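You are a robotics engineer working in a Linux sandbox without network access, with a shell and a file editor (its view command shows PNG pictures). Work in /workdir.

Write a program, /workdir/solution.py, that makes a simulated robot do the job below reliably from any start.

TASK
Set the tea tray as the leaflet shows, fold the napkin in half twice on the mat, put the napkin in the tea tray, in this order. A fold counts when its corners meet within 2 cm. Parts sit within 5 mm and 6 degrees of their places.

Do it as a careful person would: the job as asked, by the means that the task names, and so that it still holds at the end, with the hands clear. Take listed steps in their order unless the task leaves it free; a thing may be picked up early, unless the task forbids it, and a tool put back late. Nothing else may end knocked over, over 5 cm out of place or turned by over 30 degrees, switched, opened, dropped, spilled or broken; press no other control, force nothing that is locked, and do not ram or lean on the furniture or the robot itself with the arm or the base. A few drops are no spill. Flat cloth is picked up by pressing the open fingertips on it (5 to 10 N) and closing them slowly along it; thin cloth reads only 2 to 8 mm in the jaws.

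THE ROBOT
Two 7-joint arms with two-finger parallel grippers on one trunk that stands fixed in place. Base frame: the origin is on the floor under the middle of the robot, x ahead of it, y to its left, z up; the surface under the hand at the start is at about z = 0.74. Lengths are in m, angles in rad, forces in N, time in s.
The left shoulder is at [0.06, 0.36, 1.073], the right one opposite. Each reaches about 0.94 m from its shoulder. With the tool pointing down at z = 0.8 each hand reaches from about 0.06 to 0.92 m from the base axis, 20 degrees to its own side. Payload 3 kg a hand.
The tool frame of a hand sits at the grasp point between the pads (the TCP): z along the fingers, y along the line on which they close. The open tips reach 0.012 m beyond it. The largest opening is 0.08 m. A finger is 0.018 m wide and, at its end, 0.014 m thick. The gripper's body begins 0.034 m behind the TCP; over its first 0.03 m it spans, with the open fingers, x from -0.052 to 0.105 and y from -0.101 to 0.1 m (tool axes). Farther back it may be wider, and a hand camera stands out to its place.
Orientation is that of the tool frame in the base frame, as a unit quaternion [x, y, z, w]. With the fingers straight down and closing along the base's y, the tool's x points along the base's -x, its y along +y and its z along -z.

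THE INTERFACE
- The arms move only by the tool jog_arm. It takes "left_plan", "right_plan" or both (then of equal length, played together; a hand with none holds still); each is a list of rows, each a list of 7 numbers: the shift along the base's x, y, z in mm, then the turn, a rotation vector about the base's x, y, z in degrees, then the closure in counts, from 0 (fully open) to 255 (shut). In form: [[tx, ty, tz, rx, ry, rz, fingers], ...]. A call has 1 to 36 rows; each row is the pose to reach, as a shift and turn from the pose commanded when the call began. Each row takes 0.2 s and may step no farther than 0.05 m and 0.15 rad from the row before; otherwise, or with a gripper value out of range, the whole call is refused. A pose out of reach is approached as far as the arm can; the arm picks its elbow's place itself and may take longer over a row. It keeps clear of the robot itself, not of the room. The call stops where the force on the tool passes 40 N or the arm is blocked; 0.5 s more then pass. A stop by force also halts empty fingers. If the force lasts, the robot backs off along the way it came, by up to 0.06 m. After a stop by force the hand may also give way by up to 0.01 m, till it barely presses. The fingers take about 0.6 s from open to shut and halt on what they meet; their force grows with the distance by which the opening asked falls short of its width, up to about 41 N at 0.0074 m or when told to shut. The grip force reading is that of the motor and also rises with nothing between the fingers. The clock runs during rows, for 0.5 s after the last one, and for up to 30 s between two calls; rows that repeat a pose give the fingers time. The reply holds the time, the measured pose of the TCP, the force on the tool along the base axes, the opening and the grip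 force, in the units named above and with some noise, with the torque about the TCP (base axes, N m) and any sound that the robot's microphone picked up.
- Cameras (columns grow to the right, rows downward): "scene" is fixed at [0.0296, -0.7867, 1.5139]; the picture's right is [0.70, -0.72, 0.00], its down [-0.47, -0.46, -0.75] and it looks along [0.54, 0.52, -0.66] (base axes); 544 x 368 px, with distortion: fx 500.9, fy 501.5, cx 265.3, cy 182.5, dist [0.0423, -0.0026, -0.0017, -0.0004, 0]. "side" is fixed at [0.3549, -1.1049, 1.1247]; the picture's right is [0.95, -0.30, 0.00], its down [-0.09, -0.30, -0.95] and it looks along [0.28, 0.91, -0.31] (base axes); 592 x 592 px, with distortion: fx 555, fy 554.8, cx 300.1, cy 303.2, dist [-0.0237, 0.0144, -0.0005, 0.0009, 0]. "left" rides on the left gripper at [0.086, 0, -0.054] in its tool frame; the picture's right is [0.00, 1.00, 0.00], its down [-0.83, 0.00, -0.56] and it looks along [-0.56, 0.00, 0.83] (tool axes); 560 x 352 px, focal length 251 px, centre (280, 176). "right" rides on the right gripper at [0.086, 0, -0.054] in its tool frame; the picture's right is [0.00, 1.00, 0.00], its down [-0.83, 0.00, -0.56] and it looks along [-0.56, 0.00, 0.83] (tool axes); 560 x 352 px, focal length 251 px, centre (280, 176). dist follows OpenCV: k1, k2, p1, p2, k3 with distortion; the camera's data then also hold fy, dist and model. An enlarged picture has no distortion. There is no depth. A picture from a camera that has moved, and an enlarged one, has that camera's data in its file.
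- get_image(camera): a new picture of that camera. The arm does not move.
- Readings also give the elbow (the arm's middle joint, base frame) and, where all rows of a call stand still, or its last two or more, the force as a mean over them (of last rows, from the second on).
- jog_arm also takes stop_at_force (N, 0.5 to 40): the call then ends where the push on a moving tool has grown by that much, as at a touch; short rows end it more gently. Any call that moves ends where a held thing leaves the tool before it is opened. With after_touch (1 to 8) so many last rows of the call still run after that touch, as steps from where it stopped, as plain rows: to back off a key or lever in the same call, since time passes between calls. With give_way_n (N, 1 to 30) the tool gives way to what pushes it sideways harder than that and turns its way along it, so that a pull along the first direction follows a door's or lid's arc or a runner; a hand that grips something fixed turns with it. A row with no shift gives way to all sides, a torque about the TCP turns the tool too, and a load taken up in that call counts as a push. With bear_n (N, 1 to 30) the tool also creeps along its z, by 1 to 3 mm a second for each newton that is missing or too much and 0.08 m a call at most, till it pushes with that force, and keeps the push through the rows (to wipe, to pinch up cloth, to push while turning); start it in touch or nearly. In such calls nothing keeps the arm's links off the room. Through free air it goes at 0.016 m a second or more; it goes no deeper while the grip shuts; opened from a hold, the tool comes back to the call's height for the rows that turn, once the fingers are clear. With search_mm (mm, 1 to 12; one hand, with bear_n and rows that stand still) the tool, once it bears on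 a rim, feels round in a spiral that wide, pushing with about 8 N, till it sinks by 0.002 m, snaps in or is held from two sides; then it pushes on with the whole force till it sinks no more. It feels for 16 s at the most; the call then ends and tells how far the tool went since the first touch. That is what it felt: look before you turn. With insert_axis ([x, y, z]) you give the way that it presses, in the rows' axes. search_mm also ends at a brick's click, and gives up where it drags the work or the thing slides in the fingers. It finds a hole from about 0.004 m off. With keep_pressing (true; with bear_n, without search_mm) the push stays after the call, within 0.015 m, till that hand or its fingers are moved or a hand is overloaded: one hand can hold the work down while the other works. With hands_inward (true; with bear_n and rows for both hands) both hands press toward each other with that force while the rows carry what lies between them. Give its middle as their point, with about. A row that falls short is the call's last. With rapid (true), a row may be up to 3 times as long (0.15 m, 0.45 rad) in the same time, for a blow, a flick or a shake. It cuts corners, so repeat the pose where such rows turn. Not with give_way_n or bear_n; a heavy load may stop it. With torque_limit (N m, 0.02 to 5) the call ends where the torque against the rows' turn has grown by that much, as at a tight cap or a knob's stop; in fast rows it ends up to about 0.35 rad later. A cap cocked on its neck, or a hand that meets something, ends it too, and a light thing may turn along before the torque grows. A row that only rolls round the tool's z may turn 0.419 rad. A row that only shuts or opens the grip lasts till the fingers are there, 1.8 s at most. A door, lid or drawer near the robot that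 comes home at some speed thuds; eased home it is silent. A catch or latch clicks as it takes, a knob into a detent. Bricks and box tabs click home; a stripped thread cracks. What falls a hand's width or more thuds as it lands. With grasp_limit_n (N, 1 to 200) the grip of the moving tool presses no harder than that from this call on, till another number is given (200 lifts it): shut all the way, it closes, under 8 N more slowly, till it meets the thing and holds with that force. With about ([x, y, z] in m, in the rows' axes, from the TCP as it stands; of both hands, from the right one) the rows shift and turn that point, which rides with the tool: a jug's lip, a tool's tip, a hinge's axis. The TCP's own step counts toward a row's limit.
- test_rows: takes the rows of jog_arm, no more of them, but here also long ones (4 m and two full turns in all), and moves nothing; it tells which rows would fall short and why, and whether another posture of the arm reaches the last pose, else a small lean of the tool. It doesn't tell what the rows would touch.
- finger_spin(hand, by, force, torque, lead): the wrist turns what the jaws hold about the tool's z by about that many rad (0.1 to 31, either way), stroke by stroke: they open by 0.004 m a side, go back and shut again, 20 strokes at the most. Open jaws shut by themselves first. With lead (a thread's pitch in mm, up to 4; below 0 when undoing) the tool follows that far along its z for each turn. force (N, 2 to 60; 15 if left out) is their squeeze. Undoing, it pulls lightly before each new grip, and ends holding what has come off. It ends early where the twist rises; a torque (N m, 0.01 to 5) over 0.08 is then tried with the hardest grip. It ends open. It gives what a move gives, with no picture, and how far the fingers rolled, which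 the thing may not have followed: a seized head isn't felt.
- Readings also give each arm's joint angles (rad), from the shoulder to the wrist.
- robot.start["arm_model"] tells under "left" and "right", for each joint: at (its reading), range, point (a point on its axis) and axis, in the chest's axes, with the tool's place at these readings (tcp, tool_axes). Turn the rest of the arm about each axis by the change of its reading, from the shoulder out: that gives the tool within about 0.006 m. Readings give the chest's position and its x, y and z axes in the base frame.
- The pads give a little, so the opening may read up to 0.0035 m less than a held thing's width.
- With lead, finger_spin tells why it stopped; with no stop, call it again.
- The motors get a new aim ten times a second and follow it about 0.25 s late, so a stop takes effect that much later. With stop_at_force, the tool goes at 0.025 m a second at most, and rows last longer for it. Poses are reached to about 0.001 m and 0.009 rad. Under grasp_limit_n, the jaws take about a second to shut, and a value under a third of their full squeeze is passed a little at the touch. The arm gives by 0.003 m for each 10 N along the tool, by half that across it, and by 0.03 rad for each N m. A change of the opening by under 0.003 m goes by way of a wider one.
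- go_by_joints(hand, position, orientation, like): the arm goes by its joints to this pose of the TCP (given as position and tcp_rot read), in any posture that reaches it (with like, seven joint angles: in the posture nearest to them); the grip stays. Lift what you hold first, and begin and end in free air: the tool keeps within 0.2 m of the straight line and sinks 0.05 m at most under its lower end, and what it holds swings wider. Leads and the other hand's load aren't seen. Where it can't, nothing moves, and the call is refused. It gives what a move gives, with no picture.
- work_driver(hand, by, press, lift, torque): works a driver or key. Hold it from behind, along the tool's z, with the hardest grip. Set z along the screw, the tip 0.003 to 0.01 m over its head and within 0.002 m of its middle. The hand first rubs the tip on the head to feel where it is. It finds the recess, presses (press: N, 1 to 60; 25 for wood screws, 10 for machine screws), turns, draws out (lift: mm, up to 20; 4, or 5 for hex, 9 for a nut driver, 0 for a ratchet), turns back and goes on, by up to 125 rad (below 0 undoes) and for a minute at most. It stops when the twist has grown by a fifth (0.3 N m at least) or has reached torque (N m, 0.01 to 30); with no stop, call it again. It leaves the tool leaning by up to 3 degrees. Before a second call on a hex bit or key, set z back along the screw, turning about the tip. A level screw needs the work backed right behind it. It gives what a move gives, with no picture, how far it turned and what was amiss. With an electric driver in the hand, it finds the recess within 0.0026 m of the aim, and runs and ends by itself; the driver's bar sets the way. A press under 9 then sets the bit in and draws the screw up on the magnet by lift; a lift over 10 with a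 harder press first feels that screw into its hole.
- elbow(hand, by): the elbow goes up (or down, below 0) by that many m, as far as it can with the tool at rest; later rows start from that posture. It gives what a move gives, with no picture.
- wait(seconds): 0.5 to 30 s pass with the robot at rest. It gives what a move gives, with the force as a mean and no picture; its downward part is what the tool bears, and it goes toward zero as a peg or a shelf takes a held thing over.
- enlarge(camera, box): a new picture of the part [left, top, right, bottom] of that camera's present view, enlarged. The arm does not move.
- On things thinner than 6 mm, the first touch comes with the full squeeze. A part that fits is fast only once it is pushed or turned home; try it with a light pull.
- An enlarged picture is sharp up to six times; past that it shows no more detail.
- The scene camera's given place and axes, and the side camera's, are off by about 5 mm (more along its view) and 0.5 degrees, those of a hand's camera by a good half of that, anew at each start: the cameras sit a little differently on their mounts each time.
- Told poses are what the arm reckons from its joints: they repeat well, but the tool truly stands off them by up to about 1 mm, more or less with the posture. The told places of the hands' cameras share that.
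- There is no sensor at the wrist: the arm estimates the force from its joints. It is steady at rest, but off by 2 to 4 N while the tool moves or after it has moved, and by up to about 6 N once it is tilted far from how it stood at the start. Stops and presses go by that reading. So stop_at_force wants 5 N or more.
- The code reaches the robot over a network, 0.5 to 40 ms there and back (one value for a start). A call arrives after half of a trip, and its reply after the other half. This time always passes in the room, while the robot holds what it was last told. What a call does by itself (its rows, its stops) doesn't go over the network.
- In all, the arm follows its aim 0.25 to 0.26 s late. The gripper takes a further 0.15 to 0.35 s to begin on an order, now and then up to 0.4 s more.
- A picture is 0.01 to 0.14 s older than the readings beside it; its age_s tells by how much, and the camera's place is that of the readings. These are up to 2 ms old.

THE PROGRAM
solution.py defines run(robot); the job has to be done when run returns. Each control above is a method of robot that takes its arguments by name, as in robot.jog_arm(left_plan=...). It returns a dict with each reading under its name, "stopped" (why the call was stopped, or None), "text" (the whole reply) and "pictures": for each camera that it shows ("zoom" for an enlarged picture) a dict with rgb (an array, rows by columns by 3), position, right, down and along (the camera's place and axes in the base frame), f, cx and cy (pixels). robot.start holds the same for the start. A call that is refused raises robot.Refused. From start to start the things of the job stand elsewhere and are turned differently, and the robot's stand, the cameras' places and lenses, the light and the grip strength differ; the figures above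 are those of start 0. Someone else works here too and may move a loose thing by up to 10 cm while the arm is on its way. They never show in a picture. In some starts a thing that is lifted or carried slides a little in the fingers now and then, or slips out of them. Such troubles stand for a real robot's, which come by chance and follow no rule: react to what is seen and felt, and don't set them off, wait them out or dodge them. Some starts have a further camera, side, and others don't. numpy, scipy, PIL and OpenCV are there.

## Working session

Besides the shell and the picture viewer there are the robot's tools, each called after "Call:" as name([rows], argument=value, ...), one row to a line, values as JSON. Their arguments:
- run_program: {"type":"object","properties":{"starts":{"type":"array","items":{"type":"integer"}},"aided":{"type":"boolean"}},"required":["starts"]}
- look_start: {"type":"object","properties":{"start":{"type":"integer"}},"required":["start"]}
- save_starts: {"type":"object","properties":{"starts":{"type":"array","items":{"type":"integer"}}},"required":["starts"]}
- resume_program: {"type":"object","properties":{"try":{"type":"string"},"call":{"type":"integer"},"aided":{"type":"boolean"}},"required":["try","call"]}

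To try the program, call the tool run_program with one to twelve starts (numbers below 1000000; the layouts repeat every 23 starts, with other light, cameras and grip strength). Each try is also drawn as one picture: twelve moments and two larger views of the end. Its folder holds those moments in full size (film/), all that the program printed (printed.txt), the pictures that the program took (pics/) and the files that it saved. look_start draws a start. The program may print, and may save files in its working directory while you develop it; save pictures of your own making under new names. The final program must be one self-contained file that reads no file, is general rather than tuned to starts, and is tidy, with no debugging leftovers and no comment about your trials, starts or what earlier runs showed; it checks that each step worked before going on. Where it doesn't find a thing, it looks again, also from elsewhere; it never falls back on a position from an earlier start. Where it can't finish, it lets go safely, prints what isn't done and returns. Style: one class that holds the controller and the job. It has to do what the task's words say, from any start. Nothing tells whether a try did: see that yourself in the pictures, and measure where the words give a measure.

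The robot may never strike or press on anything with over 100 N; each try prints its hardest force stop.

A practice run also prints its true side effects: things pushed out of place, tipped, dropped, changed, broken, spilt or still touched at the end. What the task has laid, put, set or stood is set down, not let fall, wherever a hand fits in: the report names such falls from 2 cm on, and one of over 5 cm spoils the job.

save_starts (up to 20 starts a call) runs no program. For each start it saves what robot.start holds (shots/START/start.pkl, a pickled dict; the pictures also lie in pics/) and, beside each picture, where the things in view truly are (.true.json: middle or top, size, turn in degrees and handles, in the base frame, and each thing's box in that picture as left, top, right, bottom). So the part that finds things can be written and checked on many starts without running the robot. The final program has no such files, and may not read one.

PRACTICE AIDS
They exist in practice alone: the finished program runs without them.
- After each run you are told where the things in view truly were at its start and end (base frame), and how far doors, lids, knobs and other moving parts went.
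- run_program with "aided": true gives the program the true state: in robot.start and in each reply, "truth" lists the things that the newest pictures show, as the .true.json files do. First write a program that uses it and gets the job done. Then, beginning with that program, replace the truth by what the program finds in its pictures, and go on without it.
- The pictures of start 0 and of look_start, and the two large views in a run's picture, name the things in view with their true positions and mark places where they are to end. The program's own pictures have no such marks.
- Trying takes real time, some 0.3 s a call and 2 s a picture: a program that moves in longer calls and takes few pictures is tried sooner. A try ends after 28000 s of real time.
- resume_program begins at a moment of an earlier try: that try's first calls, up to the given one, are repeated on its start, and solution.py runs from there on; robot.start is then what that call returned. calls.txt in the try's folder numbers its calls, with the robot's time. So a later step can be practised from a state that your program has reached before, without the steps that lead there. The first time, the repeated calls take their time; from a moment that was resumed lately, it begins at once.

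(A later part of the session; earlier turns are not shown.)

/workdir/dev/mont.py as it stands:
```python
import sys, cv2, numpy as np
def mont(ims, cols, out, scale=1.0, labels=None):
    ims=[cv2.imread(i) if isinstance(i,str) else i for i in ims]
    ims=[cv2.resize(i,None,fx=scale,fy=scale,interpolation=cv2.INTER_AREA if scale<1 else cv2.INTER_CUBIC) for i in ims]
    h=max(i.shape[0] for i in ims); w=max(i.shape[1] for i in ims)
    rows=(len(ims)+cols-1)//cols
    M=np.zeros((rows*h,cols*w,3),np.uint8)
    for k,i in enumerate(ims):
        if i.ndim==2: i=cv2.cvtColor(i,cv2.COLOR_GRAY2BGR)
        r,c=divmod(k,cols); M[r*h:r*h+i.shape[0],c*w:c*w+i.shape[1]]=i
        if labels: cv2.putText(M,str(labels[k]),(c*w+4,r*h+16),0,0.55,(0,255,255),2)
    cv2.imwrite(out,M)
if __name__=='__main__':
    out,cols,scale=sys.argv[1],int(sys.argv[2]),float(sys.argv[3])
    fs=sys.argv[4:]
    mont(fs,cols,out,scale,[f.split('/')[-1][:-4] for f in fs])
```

View /workdir/dev/a.png

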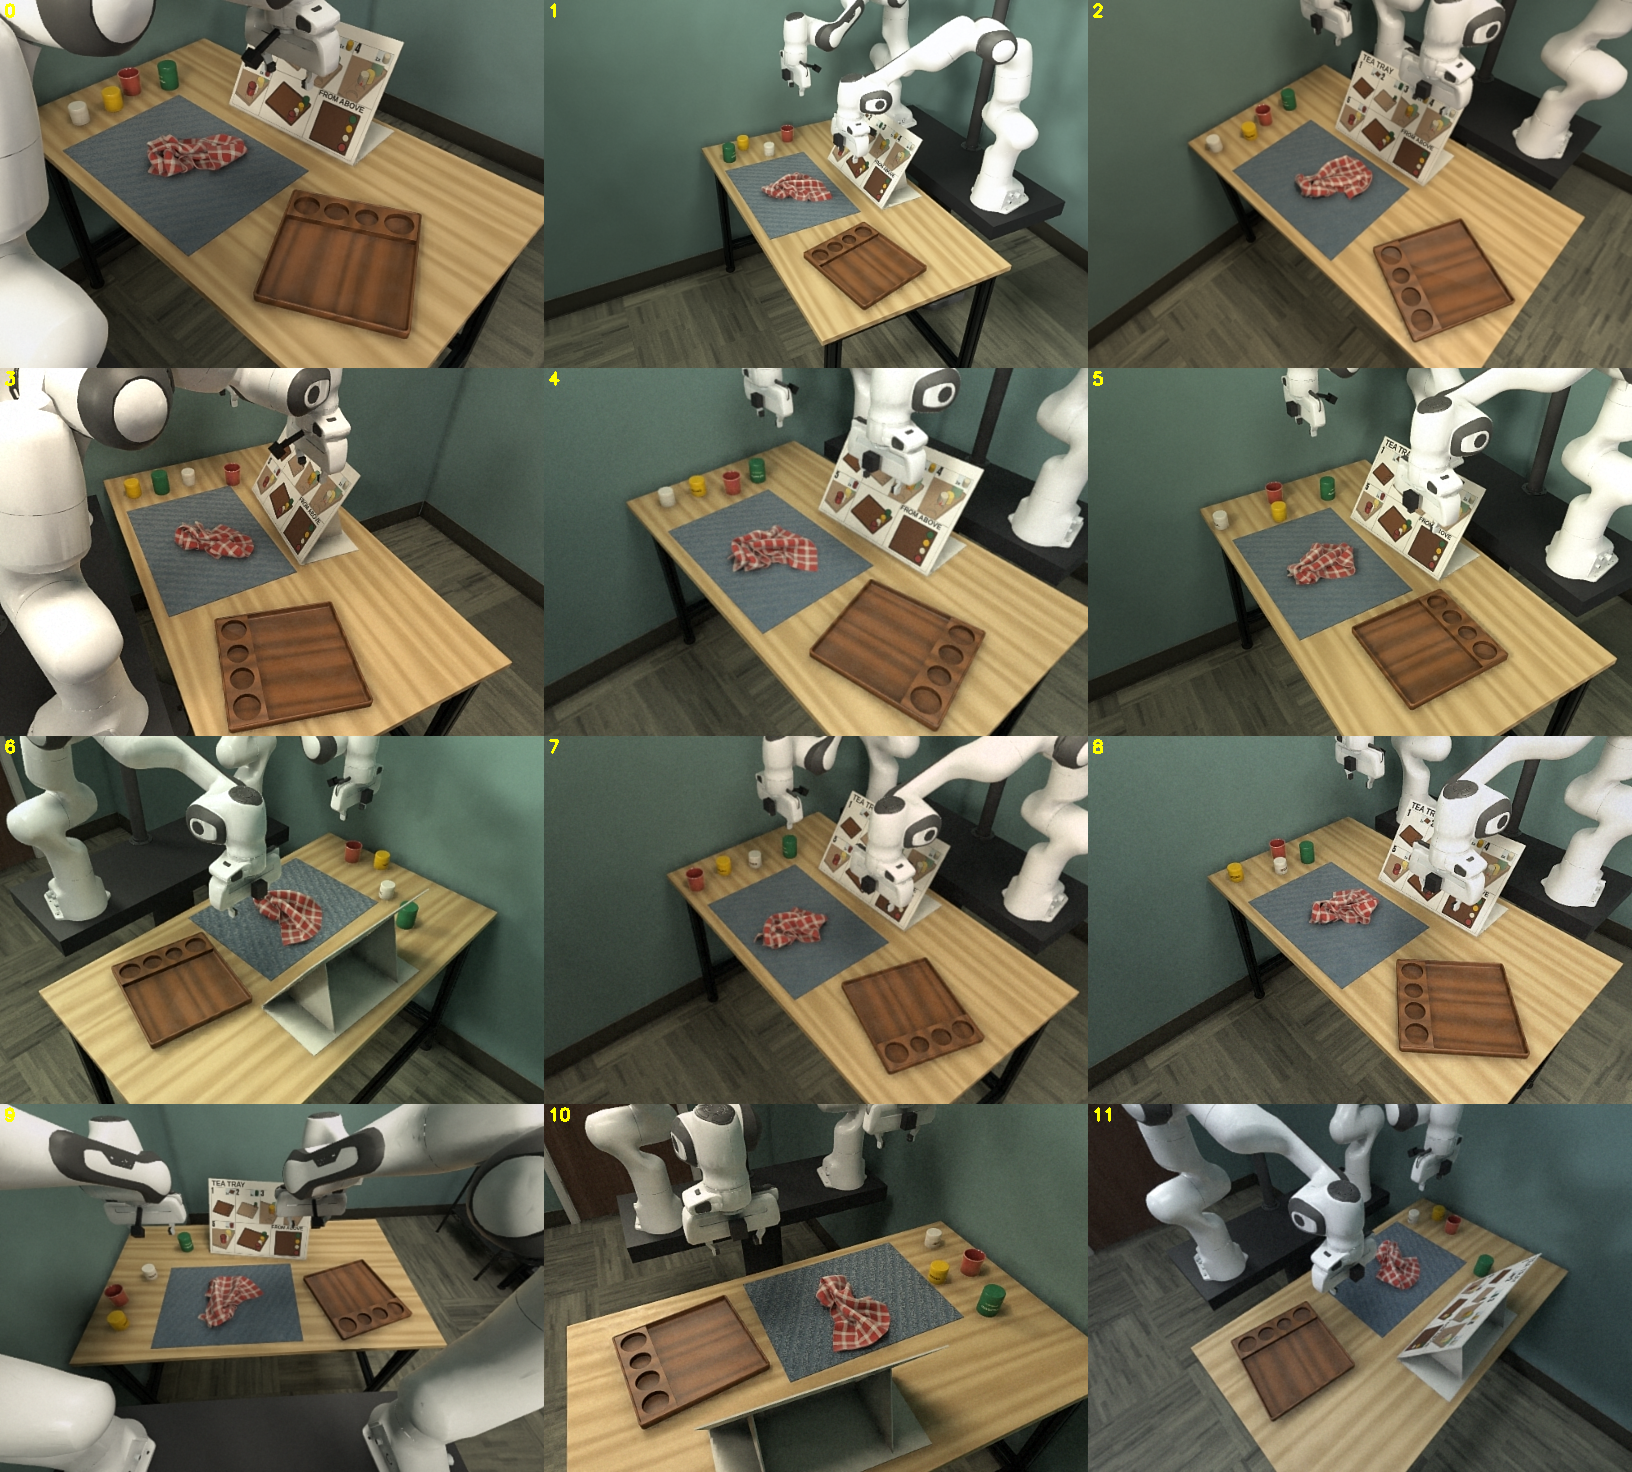

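View /workdir/dev/b.png

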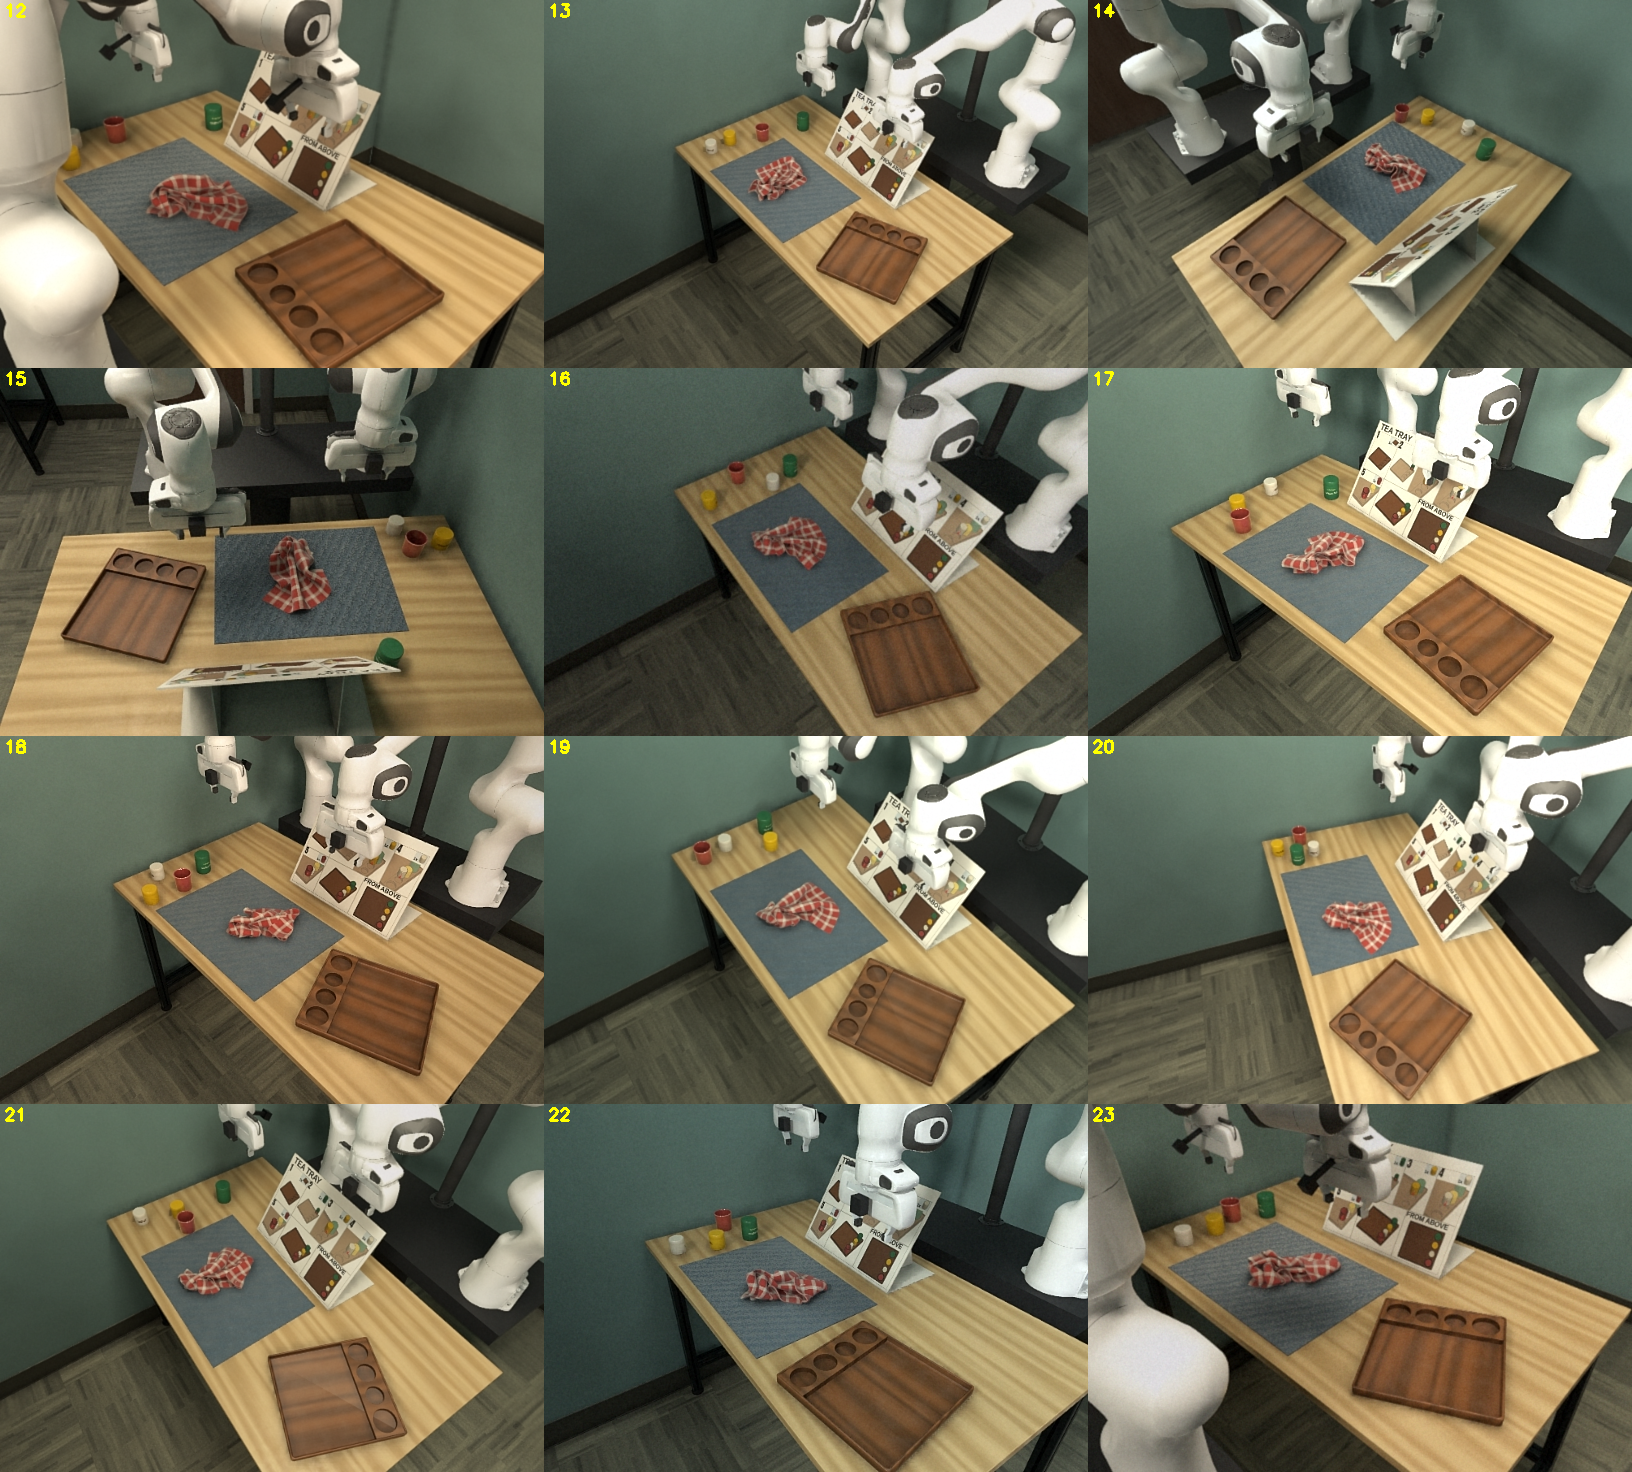

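```bash
cd /workdir; cat > solution.py <<'E'
import cv2, numpy as np
def run(robot):
    print(robot.start.keys())
    print(robot.start.get('truth'))
    r=robot.jog_arm(left_plan=[[0,0,20*i,0,0,0,0] for i in range(1,8)],right_plan=[[0,0,20*i,0,0,0,0] for i in range(1,8)])
    print(r['text'], r.keys(), r['pictures'].keys(), r.get('truth'))
    r=robot.enlarge(camera='scene',box=[270,50,420,210])
    print(r['text'], {k:(v if k!='rgb' else v.shape) for k,v in r['pictures']['zoom'].items()})
    r=robot.enlarge(camera='right',box=[100,50,300,200])
    print(r['text'], {k:(v if k!='rgb' else v.shape) for k,v in r['pictures']['zoom'].items()})
    r=robot.get_image(camera='left')
    print(r['text'],r.keys())
    r=robot.test_rows(left_plan=[[0,0,-300,0,0,0,0],[600,0,-300,0,0,0,0]])
    print(r)
E
```

```text
(no output)
```

Call:
run_program(starts=[18], aided=true)

```text
start 18: the program ran to its end; ended at 2 s after 5 calls; force stops 0; side effects: none; picture: runs/003_start18/film.png
truly, at the start (base frame, m): tea tray middle [0.704, 0.414, 0.751], turned -68.0 degrees; tea caddy middle [0.657, -0.383, 0.776], turned -176.0 degrees; sugar tin middle [0.896, -0.347, 0.767], turned 7.0 degrees; milk powder tin middle [0.808, -0.455, 0.765], turned 79.0 degrees; enamel cup middle [0.772, -0.339, 0.771], turned -164.0 degrees; napkin middle [0.715, -0.005, 0.76], its own corners [[0.727, -0.092, 0.744], [0.748, 0.007, 0.744], [0.721, 0.043, 0.77], [0.673, -0.082, 0.744]], 24% lying open; mat top [0.73, -0.045, 0.743], turned 90.0 degrees; tea tray top [0.69, 0.45, 0.746], turned -68.0 degrees; tea tray leaflet middle [0.371, 0.095, 0.873], turned 90.0 degrees
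truly, at the end (base frame, m): tea tray middle [0.704, 0.414, 0.751], turned -68.0 degrees; tea caddy middle [0.657, -0.383, 0.776], turned -176.0 degrees; sugar tin middle [0.896, -0.347, 0.767], turned 7.0 degrees; milk powder tin middle [0.808, -0.455, 0.765], turned 79.0 degrees; enamel cup middle [0.772, -0.339, 0.771], turned -164.0 degrees; napkin middle [0.715, -0.005, 0.76], its own corners [[0.727, -0.092, 0.744], [0.748, 0.007, 0.744], [0.721, 0.043, 0.77], [0.673, -0.082, 0.744]], 24% lying open; mat top [0.73, -0.045, 0.743], turned 90.0 degrees; tea tray top [0.69, 0.45, 0.746], turned -68.0 degrees; tea tray leaflet middle [0.371, 0.095, 0.873], turned 90.0 degrees
me': 'tea tray leaflet', 'centre': [0.371, 0.095, 0.873], 'size': [0.42, 0.193, 0.265], 'yaw': 90.0, 'tilt': 0, 'foot_top_z': [0.74, 1.005]}]
2.34 times; it has an f, cx and cy of its own {'position': array([1.3312, 0.7024, 1.5943]), 'right': array([-0.7402,  0.6724,  0.    ]), 'down': array([ 0.446 ,  0.491 , -0.7484]), 'along': array([-0.5032, -0.5539, -0.6633]), 'f': 933.0, 'cx': 86.8, 'cy': 307.0, 'age_s': 0.036, 'rgb': (371, 544, 3)}
2.35 times; it has an f, cx and cy of its own {'position': array([ 0.5278, -0.2782,  1.2544]), 'right': array([-0.002 ,  1.    , -0.0017]), 'down': array([0.827 , 0.0026, 0.5622]), 'along': array([ 5.622e-01, -2.000e-04, -8.270e-01]), 'f': 588.1, 'cx': 467.7, 'cy': 295.7, 'age_s': 0.039, 'rgb': (352, 560, 3)}
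taken dict_keys(['stopped', 'text', 'taken', 'truth', 'pictures'])
{'stopped': None, 'text': 'left hand would fall short: row 2 (row 2: the arm is stretched; short by 0.282 m and 0.0 rad; no clear posture reaches the last pose from here)', 'left hand would fall short': 'row 2 (row 2: the arm is stretched; short by 0.282 m and 0.0 rad; no clear posture reaches the last pose from here)', 'truth': [{'name': 'tea tray', 'centre': [0.704, 0.414, 0.751], 'size': [0.3, 0.28, 0.022], 'yaw': -68.0, 'tilt': 0, 'foot_top_z': [0.74, 0.762]}, {'name': 'tea caddy', 'centre': [0.657, -0.383, 0.776], 'size': [0.055, 0.055, 0.073], 'yaw': -176.0, 'tilt': 0, 'foot_top_z': [0.74, 0.813]}, {'name': 'sugar tin', 'centre': [0.896, -0.347, 0.767], 'size': [0.051, 0.051, 0.055], 'yaw': 7.0, 'tilt': 0, 'foot_top_z': [0.74, 0.795]}, {'name': 'milk powder tin', 'centre': [0.808, -0.455, 0.765], 'size': [0.047, 0.047, 0.051], 'yaw': 79.0, 'tilt': 0, 'foot_top_z': [0.74, 0.791]}, {'name': 'enamel cup', 'centre': [0.772, -0.339, 0.771], 'size': [0.059, 0.058, 0.062], 'yaw': -164.0, 'tilt': 0, 'foot_top_z': [0.74, 0.802]}, {'name': 'napkin', 'centre': [0.715, -0.005, 0.76], 'corners': [[0.584, 0.036, 0.767], [0.727, -0.092, 0.744], [0.806, -0.054, 0.744], [0.699, 0.104, 0.759]], 'top_z': 0.808, 'own_corners': [[0.727, -0.092, 0.744], [0.748, 0.007, 0.744], [0.721, 0.043, 0.77], [0.673, -0.082, 0.744]], 'lies_open': 0.24}, {'name': 'mat', 'top': [0.73, -0.045, 0.743], 'size': [0.5, 0.37], 'yaw': 90.0}, {'name': 'tea tray', 'top': [0.69, 0.45, 0.746], 'size': [0.21, 0.266], 'yaw': -68.0}, {'name': 'tea tray leaflet', 'centre': [0.371, 0.095, 0.873], 'size': [0.42, 0.193, 0.265], 'yaw': 90.0, 'tilt': 0, 'foot_top_z': [0.74, 1.005]}], 'pictures': {}}
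```

```bash
cd /workdir; ls -R . | grep -v "^000_" | head -40
```

```text
.:
dev
pics
runs
shots
solution.py
start0

./dev:
a.png
b.png
mont.py

./pics:

./runs:
003_start18

./runs/003_start18:
calls.txt
film
film.png
pics
printed.txt
solution.py

./runs/003_start18/film:
00_0s.png
01_0s.png
02_0s.png
03_0s.png
04_0s.png
05_0s.png
06_2s.png
07_2s.png
08_2s.png
09_2s.png
10_2s.png
11_2s.png
```

```bash
cd /workdir; ls runs/003_start18/pics; head -c 5000 runs/003_start18/printed.txt | cut -c1-600; cat runs/003_start18/calls.txt | cut -c1-300
```

```text
000_left.json
000_left.png
000_right.json
000_right.png
000_scene.json
000_scene.png
000_side.json
000_side.png
002_zoom.json
002_zoom.png
003_zoom.json
003_zoom.png
004_left.json
004_left.png
dict_keys(['stopped', 'text', 'time', 'left_position', 'left_tcp_rot', 'left_force', 'left_torque', 'left_gripper_width', 'left_finger_force', 'left_joint angles', 'left_elbow', 'right_position', 'right_tcp_rot', 'right_force', 'right_torque', 'right_gripper_width', 'right_finger_force', 'right_joint angles', 'right_elbow', 'chest position', 'chest axes', 'truth', 'pictures', 'arm_model'])
[{'name': 'tea tray', 'centre': [0.704, 0.414, 0.751], 'size': [0.3, 0.28, 0.022], 'yaw': -68.0, 'tilt': 0, 'foot_top_z': [0.74, 0.762]}, {'name': 'tea caddy', 'centre': [0.657, -0.383, 0.776], 'size': [0.055, 0.055, 0.073], 'yaw': -176.0, 'tilt': 0, 'foot_top_z': [0.74, 0.813]}, {'name': 'sugar tin', 'centre': [0.896, -0.347, 0.767], 'size': [0.051, 0.051, 0.055], 'yaw': 7.0, 'tilt': 0, 'foot_top_z': [0.74, 0.795]}, {'name': 'milk powder tin', 'centre': [0.808, -0.455, 0.765], 'size': [0.047, 0.047, 0.051], 'yaw': 79.0, 'tilt': 0, 'foot_top_z': [0.74, 0.791]}, {'name': 'enamel cup', 'centre':
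time: 1.9
left_position: [0.5181, 0.1411, 1.1324]
left_tcp_rot: [-0.001, 1.0, 0.0, 0.0]
left_force: [1.4, 0.9, -1.3]
left_torque: [-0.07, 0.29, -0.08]
left_gripper_width: 0.0801
left_finger_force: 0.0
left_joint angles: [0.333, -0.161, 0.106, 2.093, 0.017, 1.21, 0.435]
left_elbow: [0.0858, 0.342, 1.398]
right_position: [0.6132, -0.2791, 1.201]
right_tcp_rot: [-0.001, 1.0, 0.0, 0.0]
right_force: [-0.6, -0.6, 0.4]
right_torque: [0.11, 0.06, 0.09]
right_gripper_width: 0.0801
right_finger_force: 0.0
right_joint angles: [0.093, -0.012, 0.052, 1.749, 0.0, 1.405, 0.143]
right_elbow: [0.138, -0.3481, 1.3898]
left joints allow a turn about the tool's z of: [4.014, -1.571]
right joints allow a turn about the tool's z of: [1.92, -3.665]
chest position: [0.0002, -0.0001, 1.0731]
chest axes: [[1.0, 0.0, -0.0002], [0.0, 1.0, 0.0], [0.0002, 0.0, 1.0]] dict_keys(['stopped', 'text', 'time', 'left_position', 'left_tcp_rot', 'left_force', 'left_torque', 'left_gripper_width', 'left_finger_force', 'left_joint angles', 'left_elbow', 'right_position', 'right_tcp_rot', 'right_force', 'right_torque', 'right_gripper_width', 'right_finger_force', 'right_joint angles', 'right_elbow', "left joints allow a turn about the tool's z of", "right joints allow a turn about the tool's z of", 'chest position', 'chest axes', 'truth', 'pictures']) dict_keys([]) [{'name': 'tea tray', 'centre': [0
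2.34 times; it has an f, cx and cy of its own {'position': array([1.3312, 0.7024, 1.5943]), 'right': array([-0.7402,  0.6724,  0.    ]), 'down': array([ 0.446 ,  0.491 , -0.7484]), 'along': array([-0.5032, -0.5539, -0.6633]), 'f': 933.0, 'cx': 86.8, 'cy': 307.0, 'age_s': 0.036, 'rgb': (371, 544, 3)}
2.35 times; it has an f, cx and cy of its own {'position': array([ 0.5278, -0.2782,  1.2544]), 'right': array([-0.002 ,  1.    , -0.0017]), 'down': array([0.827 , 0.0026, 0.5622]), 'along': array([ 5.622e-01, -2.000e-04, -8.270e-01]), 'f': 588.1, 'cx': 467.7, 'cy': 295.7, 'age_s': 0.039, 'rgb': (352
1 1.9 s jog_arm
2 2.0 s enlarge
3 2.0 s enlarge
4 2.0 s get_image
5 2.0 s test_rows
```

View /workdir/runs/003_start18/film.png

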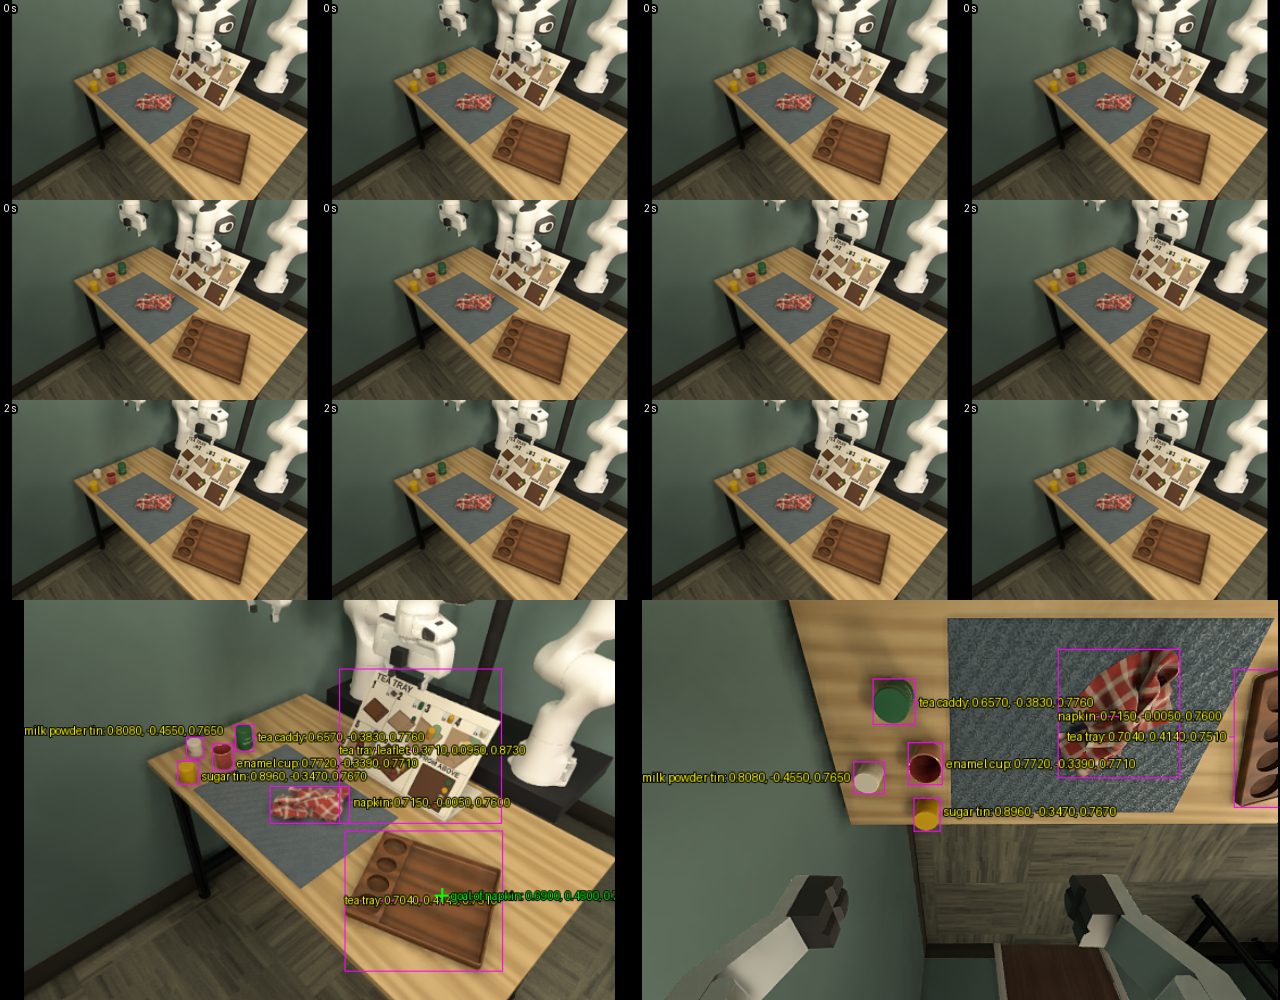

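```bash
cd /workdir; cat > solution.py <<'E'
import cv2, numpy as np
def proj(p,P):
    d=np.asarray(P)-p['position']; z=d@p['along']
    return np.stack([p['cx']+p['f']*(d@p['right'])/z,p['cy']+p['f']*(d@p['down'])/z],-1)
def run(robot):
    L=[t for t in robot.start['truth'] if 'leaflet' in t['name']][0]
    r=robot.jog_arm(left_plan=[[0,20*i,30*i,0,0,0,0] for i in range(1,8)],right_plan=[[0,-20*i,30*i,0,0,0,0] for i in range(1,8)])
    c=np.array(L['centre']);
    for cam in ['scene','side']:
        if cam not in robot.start['pictures']: continue
        p=robot.start['pictures'][cam]
        q=proj(p,[c+[a,b,h] for a in(-.08,.08) for b in (-.21,.21) for h in (-.13,.13)])
        H,W=p['rgb'].shape[:2]
        lo=np.maximum(q.min(0),0);hi=np.minimum(q.max(0),[W,H])
        m=(lo+hi)/2
        robot.enlarge(camera=cam,box=[int(v) for v in [*lo,*hi]])
        if cam=='scene':
          for b in ([lo[0],lo[1],m[0],m[1]],[m[0],lo[1],hi[0],m[1]],[lo[0],m[1],m[0],hi[1]],[m[0],m[1],hi[0],hi[1]]):
            robot.enlarge(camera=cam,box=[int(v) for v in b])
E
```

```text
(no output)
```

Call:
run_program(starts=[9,12,22,17], aided=true)

```text
start 9: the program ran to its end; ended at 2 s after 7 calls; force stops 0; side effects: none; picture: runs/004_start9/film.png
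truly, at the start (base frame, m): tea tray middle [0.512, -0.371, 0.751], turned -162.0 degrees; tea caddy middle [0.826, 0.295, 0.776], turned -46.0 degrees; sugar tin middle [0.432, 0.463, 0.767], turned 3.0 degrees; milk powder tin middle [0.66, 0.414, 0.765], turned -51.0 degrees; enamel cup middle [0.539, 0.498, 0.771], turned 101.0 degrees; napkin middle [0.502, 0.113, 0.76], its own corners [[0.448, 0.207, 0.744], [0.479, 0.094, 0.744], [0.543, -0.033, 0.744], [0.547, 0.193, 0.744]], 31% lying open; mat top [0.52, 0.095, 0.743], turned -90.0 degrees; tea tray top [0.548, -0.36, 0.746], turned -162.0 degrees; tea tray leaflet middle [0.849, -0.033, 0.873], turned -99.0 degrees
truly, at the end (base frame, m): tea tray middle [0.512, -0.371, 0.751], turned -162.0 degrees; tea caddy middle [0.826, 0.295, 0.776], turned -46.0 degrees; sugar tin middle [0.432, 0.463, 0.767], turned 3.0 degrees; milk powder tin middle [0.66, 0.414, 0.765], turned -51.0 degrees; enamel cup middle [0.539, 0.498, 0.771], turned 101.0 degrees; napkin middle [0.502, 0.113, 0.76], its own corners [[0.448, 0.207, 0.744], [0.479, 0.094, 0.744], [0.543, -0.033, 0.744], [0.547, 0.193, 0.744]], 31% lying open; mat top [0.52, 0.095, 0.743], turned -90.0 degrees; tea tray top [0.548, -0.36, 0.746], turned -162.0 degrees

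start 12: the program ran to its end; ended at 2 s after 7 calls; force stops 0; side effects: none; picture: runs/004_start12/film.png
truly, at the start (base frame, m): tea tray middle [0.538, -0.429, 0.751], turned 173.0 degrees; tea caddy middle [0.767, 0.29, 0.776], turned -11.0 degrees; sugar tin middle [0.332, 0.351, 0.767], turned 143.0 degrees; milk powder tin middle [0.381, 0.45, 0.765], turned 150.0 degrees; enamel cup middle [0.498, 0.413, 0.771], turned -53.0 degrees; napkin middle [0.47, -0.009, 0.762], its own corners [[0.446, 0.087, 0.744], [0.443, -0.019, 0.744], [0.497, -0.168, 0.744], [0.514, 0.058, 0.744]], 28% lying open; mat top [0.47, 0.045, 0.743], turned -90.0 degrees; tea tray top [0.576, -0.434, 0.746], turned 173.0 degrees; tea tray leaflet middle [0.805, -0.039, 0.873], turned -92.0 degrees
truly, at the end (base frame, m): tea tray middle [0.538, -0.429, 0.751], turned 173.0 degrees; tea caddy middle [0.767, 0.29, 0.776], turned -11.0 degrees; sugar tin middle [0.332, 0.351, 0.767], turned 143.0 degrees; milk powder tin middle [0.381, 0.45, 0.765], turned 150.0 degrees; enamel cup middle [0.498, 0.413, 0.771], turned -53.0 degrees; napkin middle [0.47, -0.009, 0.762], its own corners [[0.446, 0.087, 0.744], [0.443, -0.019, 0.744], [0.497, -0.168, 0.744], [0.514, 0.058, 0.744]], 28% lying open; mat top [0.47, 0.045, 0.743], turned -90.0 degrees; tea tray top [0.576, -0.434, 0.746], turned 173.0 degrees

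start 22: the program ran to its end; ended at 2 s after 7 calls; force stops 0; side effects: none; picture: runs/004_start22/film.png
truly, at the start (base frame, m): tea tray middle [0.756, 0.369, 0.751], turned -82.0 degrees; tea caddy middle [0.639, -0.398, 0.776], turned -167.0 degrees; sugar tin middle [0.762, -0.396, 0.767], turned 70.0 degrees; milk powder tin middle [0.882, -0.438, 0.765], turned -91.0 degrees; enamel cup middle [0.681, -0.517, 0.771], turned 89.0 degrees; napkin middle [0.735, -0.044, 0.765], its own corners [[0.766, -0.131, 0.752], [0.754, -0.028, 0.743], [0.703, -0.014, 0.798], [0.702, -0.127, 0.745]], 25% lying open; mat top [0.73, -0.095, 0.743], turned 90.0 degrees; tea tray top [0.75, 0.406, 0.746], turned -82.0 degrees; tea tray leaflet middle [0.39, -0.076, 0.873], turned 89.0 degrees
truly, at the end (base frame, m): tea tray middle [0.756, 0.369, 0.751], turned -82.0 degrees; tea caddy middle [0.639, -0.398, 0.776], turned -167.0 degrees; sugar tin middle [0.762, -0.396, 0.767], turned 70.0 degrees; milk powder tin middle [0.882, -0.438, 0.765], turned -91.0 degrees; enamel cup middle [0.681, -0.517, 0.771], turned 89.0 degrees; napkin middle [0.735, -0.044, 0.765], its own corners [[0.766, -0.131, 0.752], [0.754, -0.028, 0.743], [0.703, -0.014, 0.798], [0.702, -0.127, 0.745]], 25% lying open; mat top [0.73, -0.095, 0.743], turned 90.0 degrees; tea tray top [0.75, 0.406, 0.746], turned -82.0 degrees

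start 17: the program ran to its end; ended at 3 s after 7 calls; force stops 0; side effects: none; picture: runs/004_start17/film.png
truly, at the start (base frame, m): tea tray middle [0.704, 0.314, 0.751], turned -9.0 degrees; tea caddy middle [0.462, -0.37, 0.776], turned 135.0 degrees; sugar tin middle [0.743, -0.543, 0.767], turned -50.0 degrees; milk powder tin middle [0.592, -0.551, 0.765], turned -152.0 degrees; enamel cup middle [0.798, -0.448, 0.771], turned -68.0 degrees; napkin middle [0.73, -0.151, 0.761], its own corners [[0.795, -0.237, 0.749], [0.752, -0.134, 0.744], [0.699, -0.1, 0.801], [0.698, -0.251, 0.744]], 28% lying open; mat top [0.73, -0.145, 0.743], turned 90.0 degrees; tea tray top [0.666, 0.32, 0.746], turned -9.0 degrees; tea tray leaflet middle [0.395, -0.072, 0.873], turned 83.0 degrees
truly, at the end (base frame, m): tea tray middle [0.704, 0.314, 0.751], turned -9.0 degrees; tea caddy middle [0.462, -0.37, 0.776], turned 135.0 degrees; sugar tin middle [0.743, -0.543, 0.767], turned -50.0 degrees; milk powder tin middle [0.592, -0.551, 0.765], turned -152.0 degrees; enamel cup middle [0.798, -0.448, 0.771], turned -68.0 degrees; napkin middle [0.73, -0.151, 0.761], its own corners [[0.795, -0.237, 0.749], [0.752, -0.134, 0.744], [0.699, -0.1, 0.801], [0.698, -0.251, 0.744]], 28% lying open; mat top [0.73, -0.145, 0.743], turned 90.0 degrees; tea tray top [0.666, 0.32, 0.746], turned -9.0 degrees
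```

```bash
cd /workdir; ls runs; python3 dev/mont.py dev/a.png 2 1.5 runs/00[4-7]*/pics/002_zoom.png
```

```text
003_start18
004_start12
004_start17
004_start22
004_start9
```

View /workdir/dev/a.png

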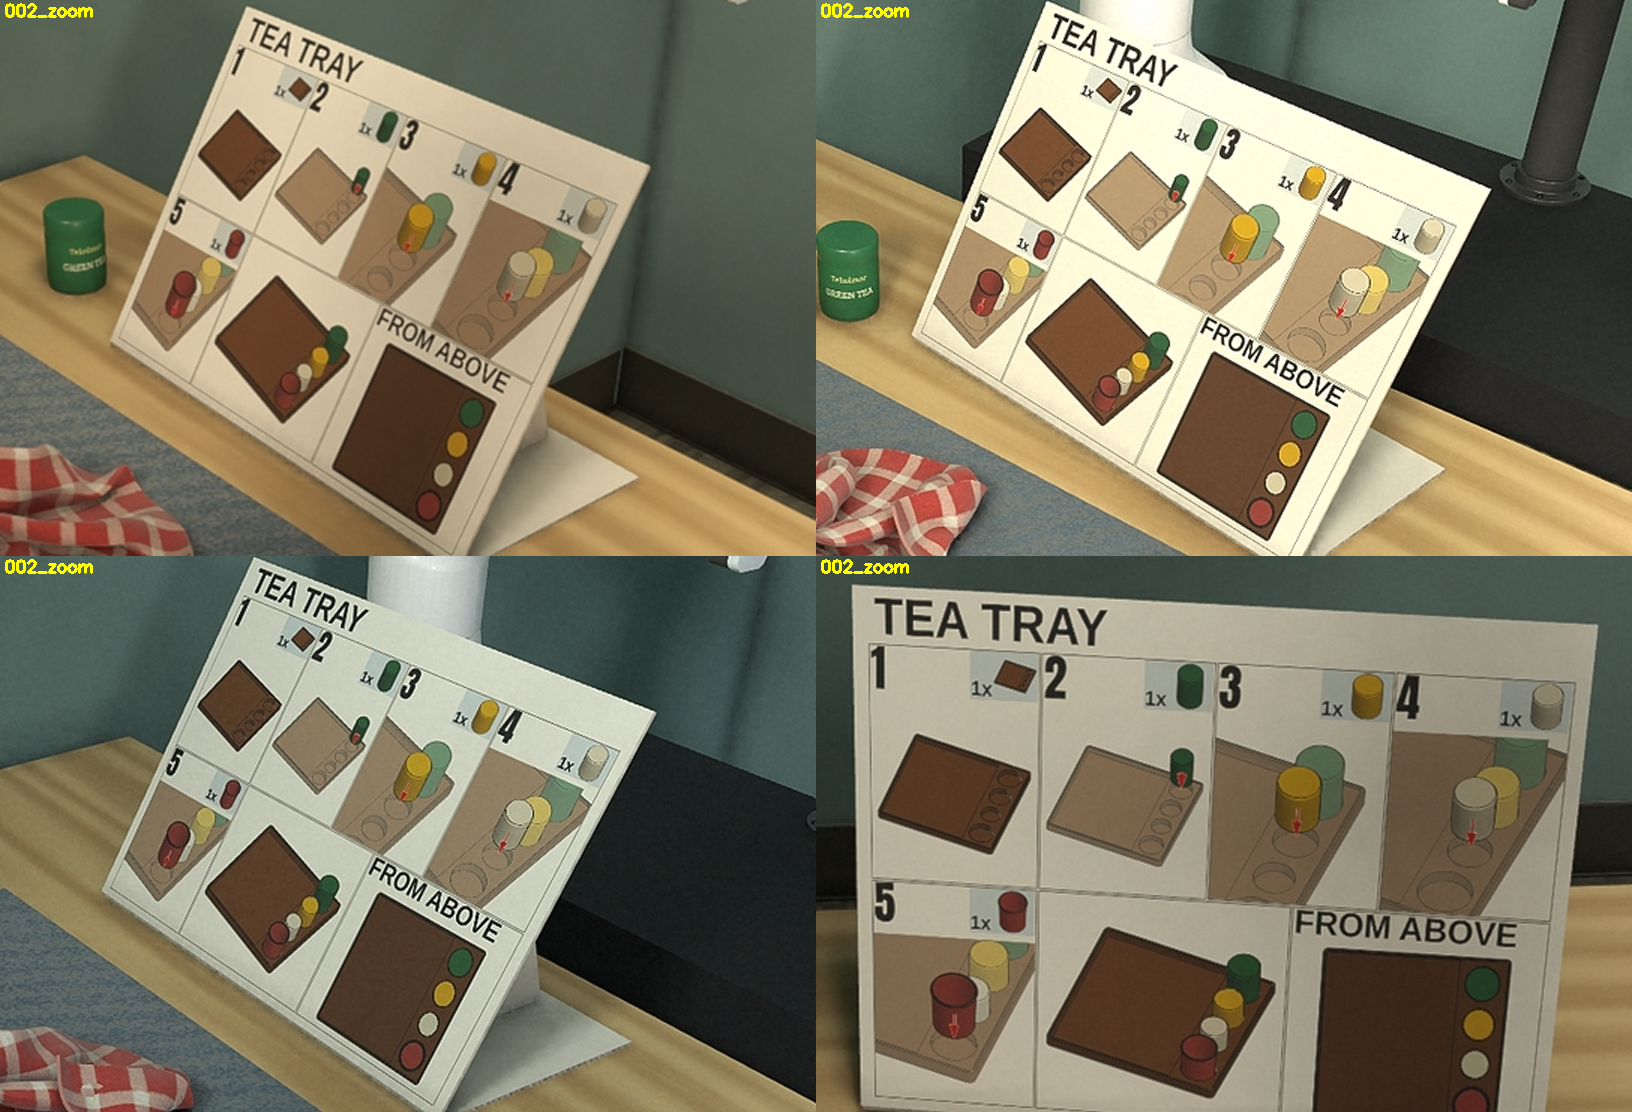

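```bash
cd /workdir; which gcc g++ cc clang rustc; python3 -c "
import scipy,cv2,numpy;print(scipy.__version__,cv2.__version__,numpy.__version__)
import importlib
for m in ['numba','torch','sklearn','matplotlib','skimage']:
    print(m, importlib.util.find_spec(m) is not None)"
cat > dev/base.py <<'E'
import cv2, numpy as np, time
from scipy.spatial.transform import Rotation as Rot, Slerp
DOWN = Rot.from_quat([0,1,0,0])
SH={'left':np.array([.06,.36,1.073]),'right':np.array([.06,-.36,1.073])}
def V(*a): return np.array(a,float)
def ori(yaw=0,tilt=0,toward=0):
    t=np.radians(toward)
    return Rot.from_rotvec(np.radians(tilt)*V(np.sin(t),-np.cos(t),0))*Rot.from_euler('z',yaw,degrees=True)*DOWN
def proj(p,P):
    d=np.asarray(P)-p['position']; z=d@p['along']
    return np.stack([p['cx']+p['f']*(d@p['right'])/z,p['cy']+p.get('fy',p['f'])*(d@p['down'])/z],-1)
class B:
    def __init__(s,robot):
        s.r=robot; s.st=dict(robot.start); s.grip={'left':0,'right':0}; s.n=0
        s.truth=robot.start.get('truth')
    def upd(s,r):
        s.st.update(r)
        if r.get('truth'): s.truth=r['truth']
        return r
    def T(s,name):
        for t in s.truth:
            if t['name']==name: return t
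    def pos(s,h): return V(*s.st[h+'_position'])
    def rot(s,h): return Rot.from_quat(s.st[h+'_tcp_rot'])
    def play(s,paths,**kw):
        n=len(next(iter(paths.values())))
        for a in range(0,n,36):
            args={}
            for h,path in paths.items():
                p0,r0=s.pos(h),s.rot(h)
                args[h+'_plan']=[[*((p-p0)*1000).tolist(),*np.degrees((r*r0.inv()).as_rotvec()).tolist(),int(g)] for p,r,g in path[a:a+36]]
                s.grip[h]=path[a:a+36][-1][2]
            r=s.upd(s.r.jog_arm(**args,**kw))
            if r['stopped']:
                print('  stopped:',r['stopped']); break
        return r
    def go(s,step=0.04,hold=0,**kw):
        ways={h:kw.pop(h) for h in('left','right') if h in kw}
        cur={h:(s.pos(h),s.rot(h),s.grip[h]) for h in ways}
        paths={h:[] for h in ways}
        for k in range(len(next(iter(ways.values())))):
            n=1; tg={}
            for h in ways:
                w=list(ways[h][k])+[None]*2
                tg[h]=tuple(c if v is None else v for c,v in zip(cur[h],w[:3]))
                tg[h]=(V(*tg[h][0]),)+tg[h][1:]
                n=max(n,np.linalg.norm(tg[h][0]-cur[h][0])/step,(tg[h][1]*cur[h][1].inv()).magnitude()/0.13)
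            n=int(np.ceil(n))
            for h in ways:
                rv=(tg[h][1]*cur[h][1].inv()).as_rotvec()
                for i in range(1,n+1):
                    f=i/n
                    paths[h].append((cur[h][0]+(tg[h][0]-cur[h][0])*f,Rot.from_rotvec(rv*f)*cur[h][1],tg[h][2]))
                cur[h]=tg[h]
        for h in ways: paths[h]+=[paths[h][-1]]*hold
        return s.play(paths,**kw)
    def fingers(s,h,g,rows=4,**kw):
        g0=s.grip[h]
        return s.play({h:[(s.pos(h),s.rot(h),g0+(g-g0)*(i+1)/rows) for i in range(rows)]},**kw)
    def pic(s,cam): return s.upd(s.r.get_image(camera=cam))['pictures'][cam]
    def zoom(s,cam,pts,pad=10):
        p=s.r.start['pictures'][cam]
        if cam in SH:
            R=s.rot(cam); p=dict(p,position=s.pos(cam)+R.apply([.086,0,-.054]),right=R.apply([0,1,0]),down=R.apply([-.8264,0,-.5631]),along=R.apply([-.5631,0,.8264]))
        q=proj(p,pts); H,W=p['rgb'].shape[:2]
        lo=np.maximum(q.min(0)-pad,0);hi=np.minimum(q.max(0)+pad,[W,H])
        return s.upd(s.r.enlarge(camera=cam,box=[int(v) for v in [*lo,*hi]]))['pictures']['zoom']
    def box(s,c,a,b=None,h=0):
        return [V(*c)+[i*a,j*(b or a),k*h] for i in(-1,1) for j in(-1,1) for k in (-1,1)]
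    def save(s,p,name=''):
        im=cv2.cvtColor(np.ascontiguousarray(p['rgb']),cv2.COLOR_RGB2BGR)
        t=s.T('napkin') if s.truth else None
        if t:
            for i,q in enumerate(proj(p,t['own_corners'])):
                cv2.circle(im,(int(q[0]),int(q[1])),5,(0,255,0),1); cv2.putText(im,str(i),(int(q[0])+5,int(q[1])-5),0,.5,(0,255,0),1)
        cv2.imwrite(f'v{s.n:02d}_{name}.png',im); s.n+=1
    def log(s,m,h=None):
        t=s.T('napkin') if s.truth else None
        o=f"[{s.st['time']}] {m}"
        for x in ([h] if h else SH): o+=f" {x[0]}:{s.st[x+'_position']} F{s.st[x+'_force']} w{s.st[x+'_gripper_width']} g{s.st[x+'_finger_force']}"
        if t: o+=f"\n      corners {t['own_corners']} open {t['lies_open']} top {t['top_z']}"
        print(o)
E
cat > dev/e1.py <<'E'
def run(robot):
    s=B(robot)
    n=s.T('napkin'); c=V(*n['centre'])
    s.go(left=[((c[0]+.0,c[1],1.0),ori(0,-20,0))],right=[((.55,-.38,1.1),)])
    s.save(s.zoom('left',s.box(c,.15)),'top')
    s.go(left=[((c[0],c[1],.85),ori(0),100)])
    s.log('above','left')
    s.go(left=[((c[0],c[1],.745),)],step=.01,stop_at_force=6)
    s.log('down','left')
    s.fingers('left',255,6)
    s.log('closed','left')
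    s.save(s.pic('left'),'grip')
    s.go(left=[((c[0],c[1],1.15),)],right=[((.55,-.33,1.0),ori(90,60,90))],step=.03)
    s.log('up')
    s.save(s.pic('right'),'hang')
    s.save(s.pic('left'),'hang')
    s.save(s.zoom('side',s.box([c[0],c[1],1.0],.1,.1,.2)),'hang')
    s.log('up')
E
cat > dev/mk.sh <<'E'
#!/bin/bash
cd /workdir; cat dev/base.py "$@" > solution.py; python3 -m py_compile solution.py; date
E
chmod +x dev/mk.sh; dev/mk.sh dev/e1.py
```

```text
1.16.1 4.12.0 2.3.5
numba False
torch False
sklearn False
matplotlib False
skimage False
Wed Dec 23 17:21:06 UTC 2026which: no gcc in (/usr/local/sbin:/usr/local/bin:/usr/sbin:/usr/bin:/sbin:/bin)
which: no g++ in (/usr/local/sbin:/usr/local/bin:/usr/sbin:/usr/bin:/sbin:/bin)
which: no cc in (/usr/local/sbin:/usr/local/bin:/usr/sbin:/usr/bin:/sbin:/bin)
which: no clang in (/usr/local/sbin:/usr/local/bin:/usr/sbin:/usr/bin:/sbin:/bin)
which: no rustc in (/usr/local/sbin:/usr/local/bin:/usr/sbin:/usr/bin:/sbin:/bin)
```

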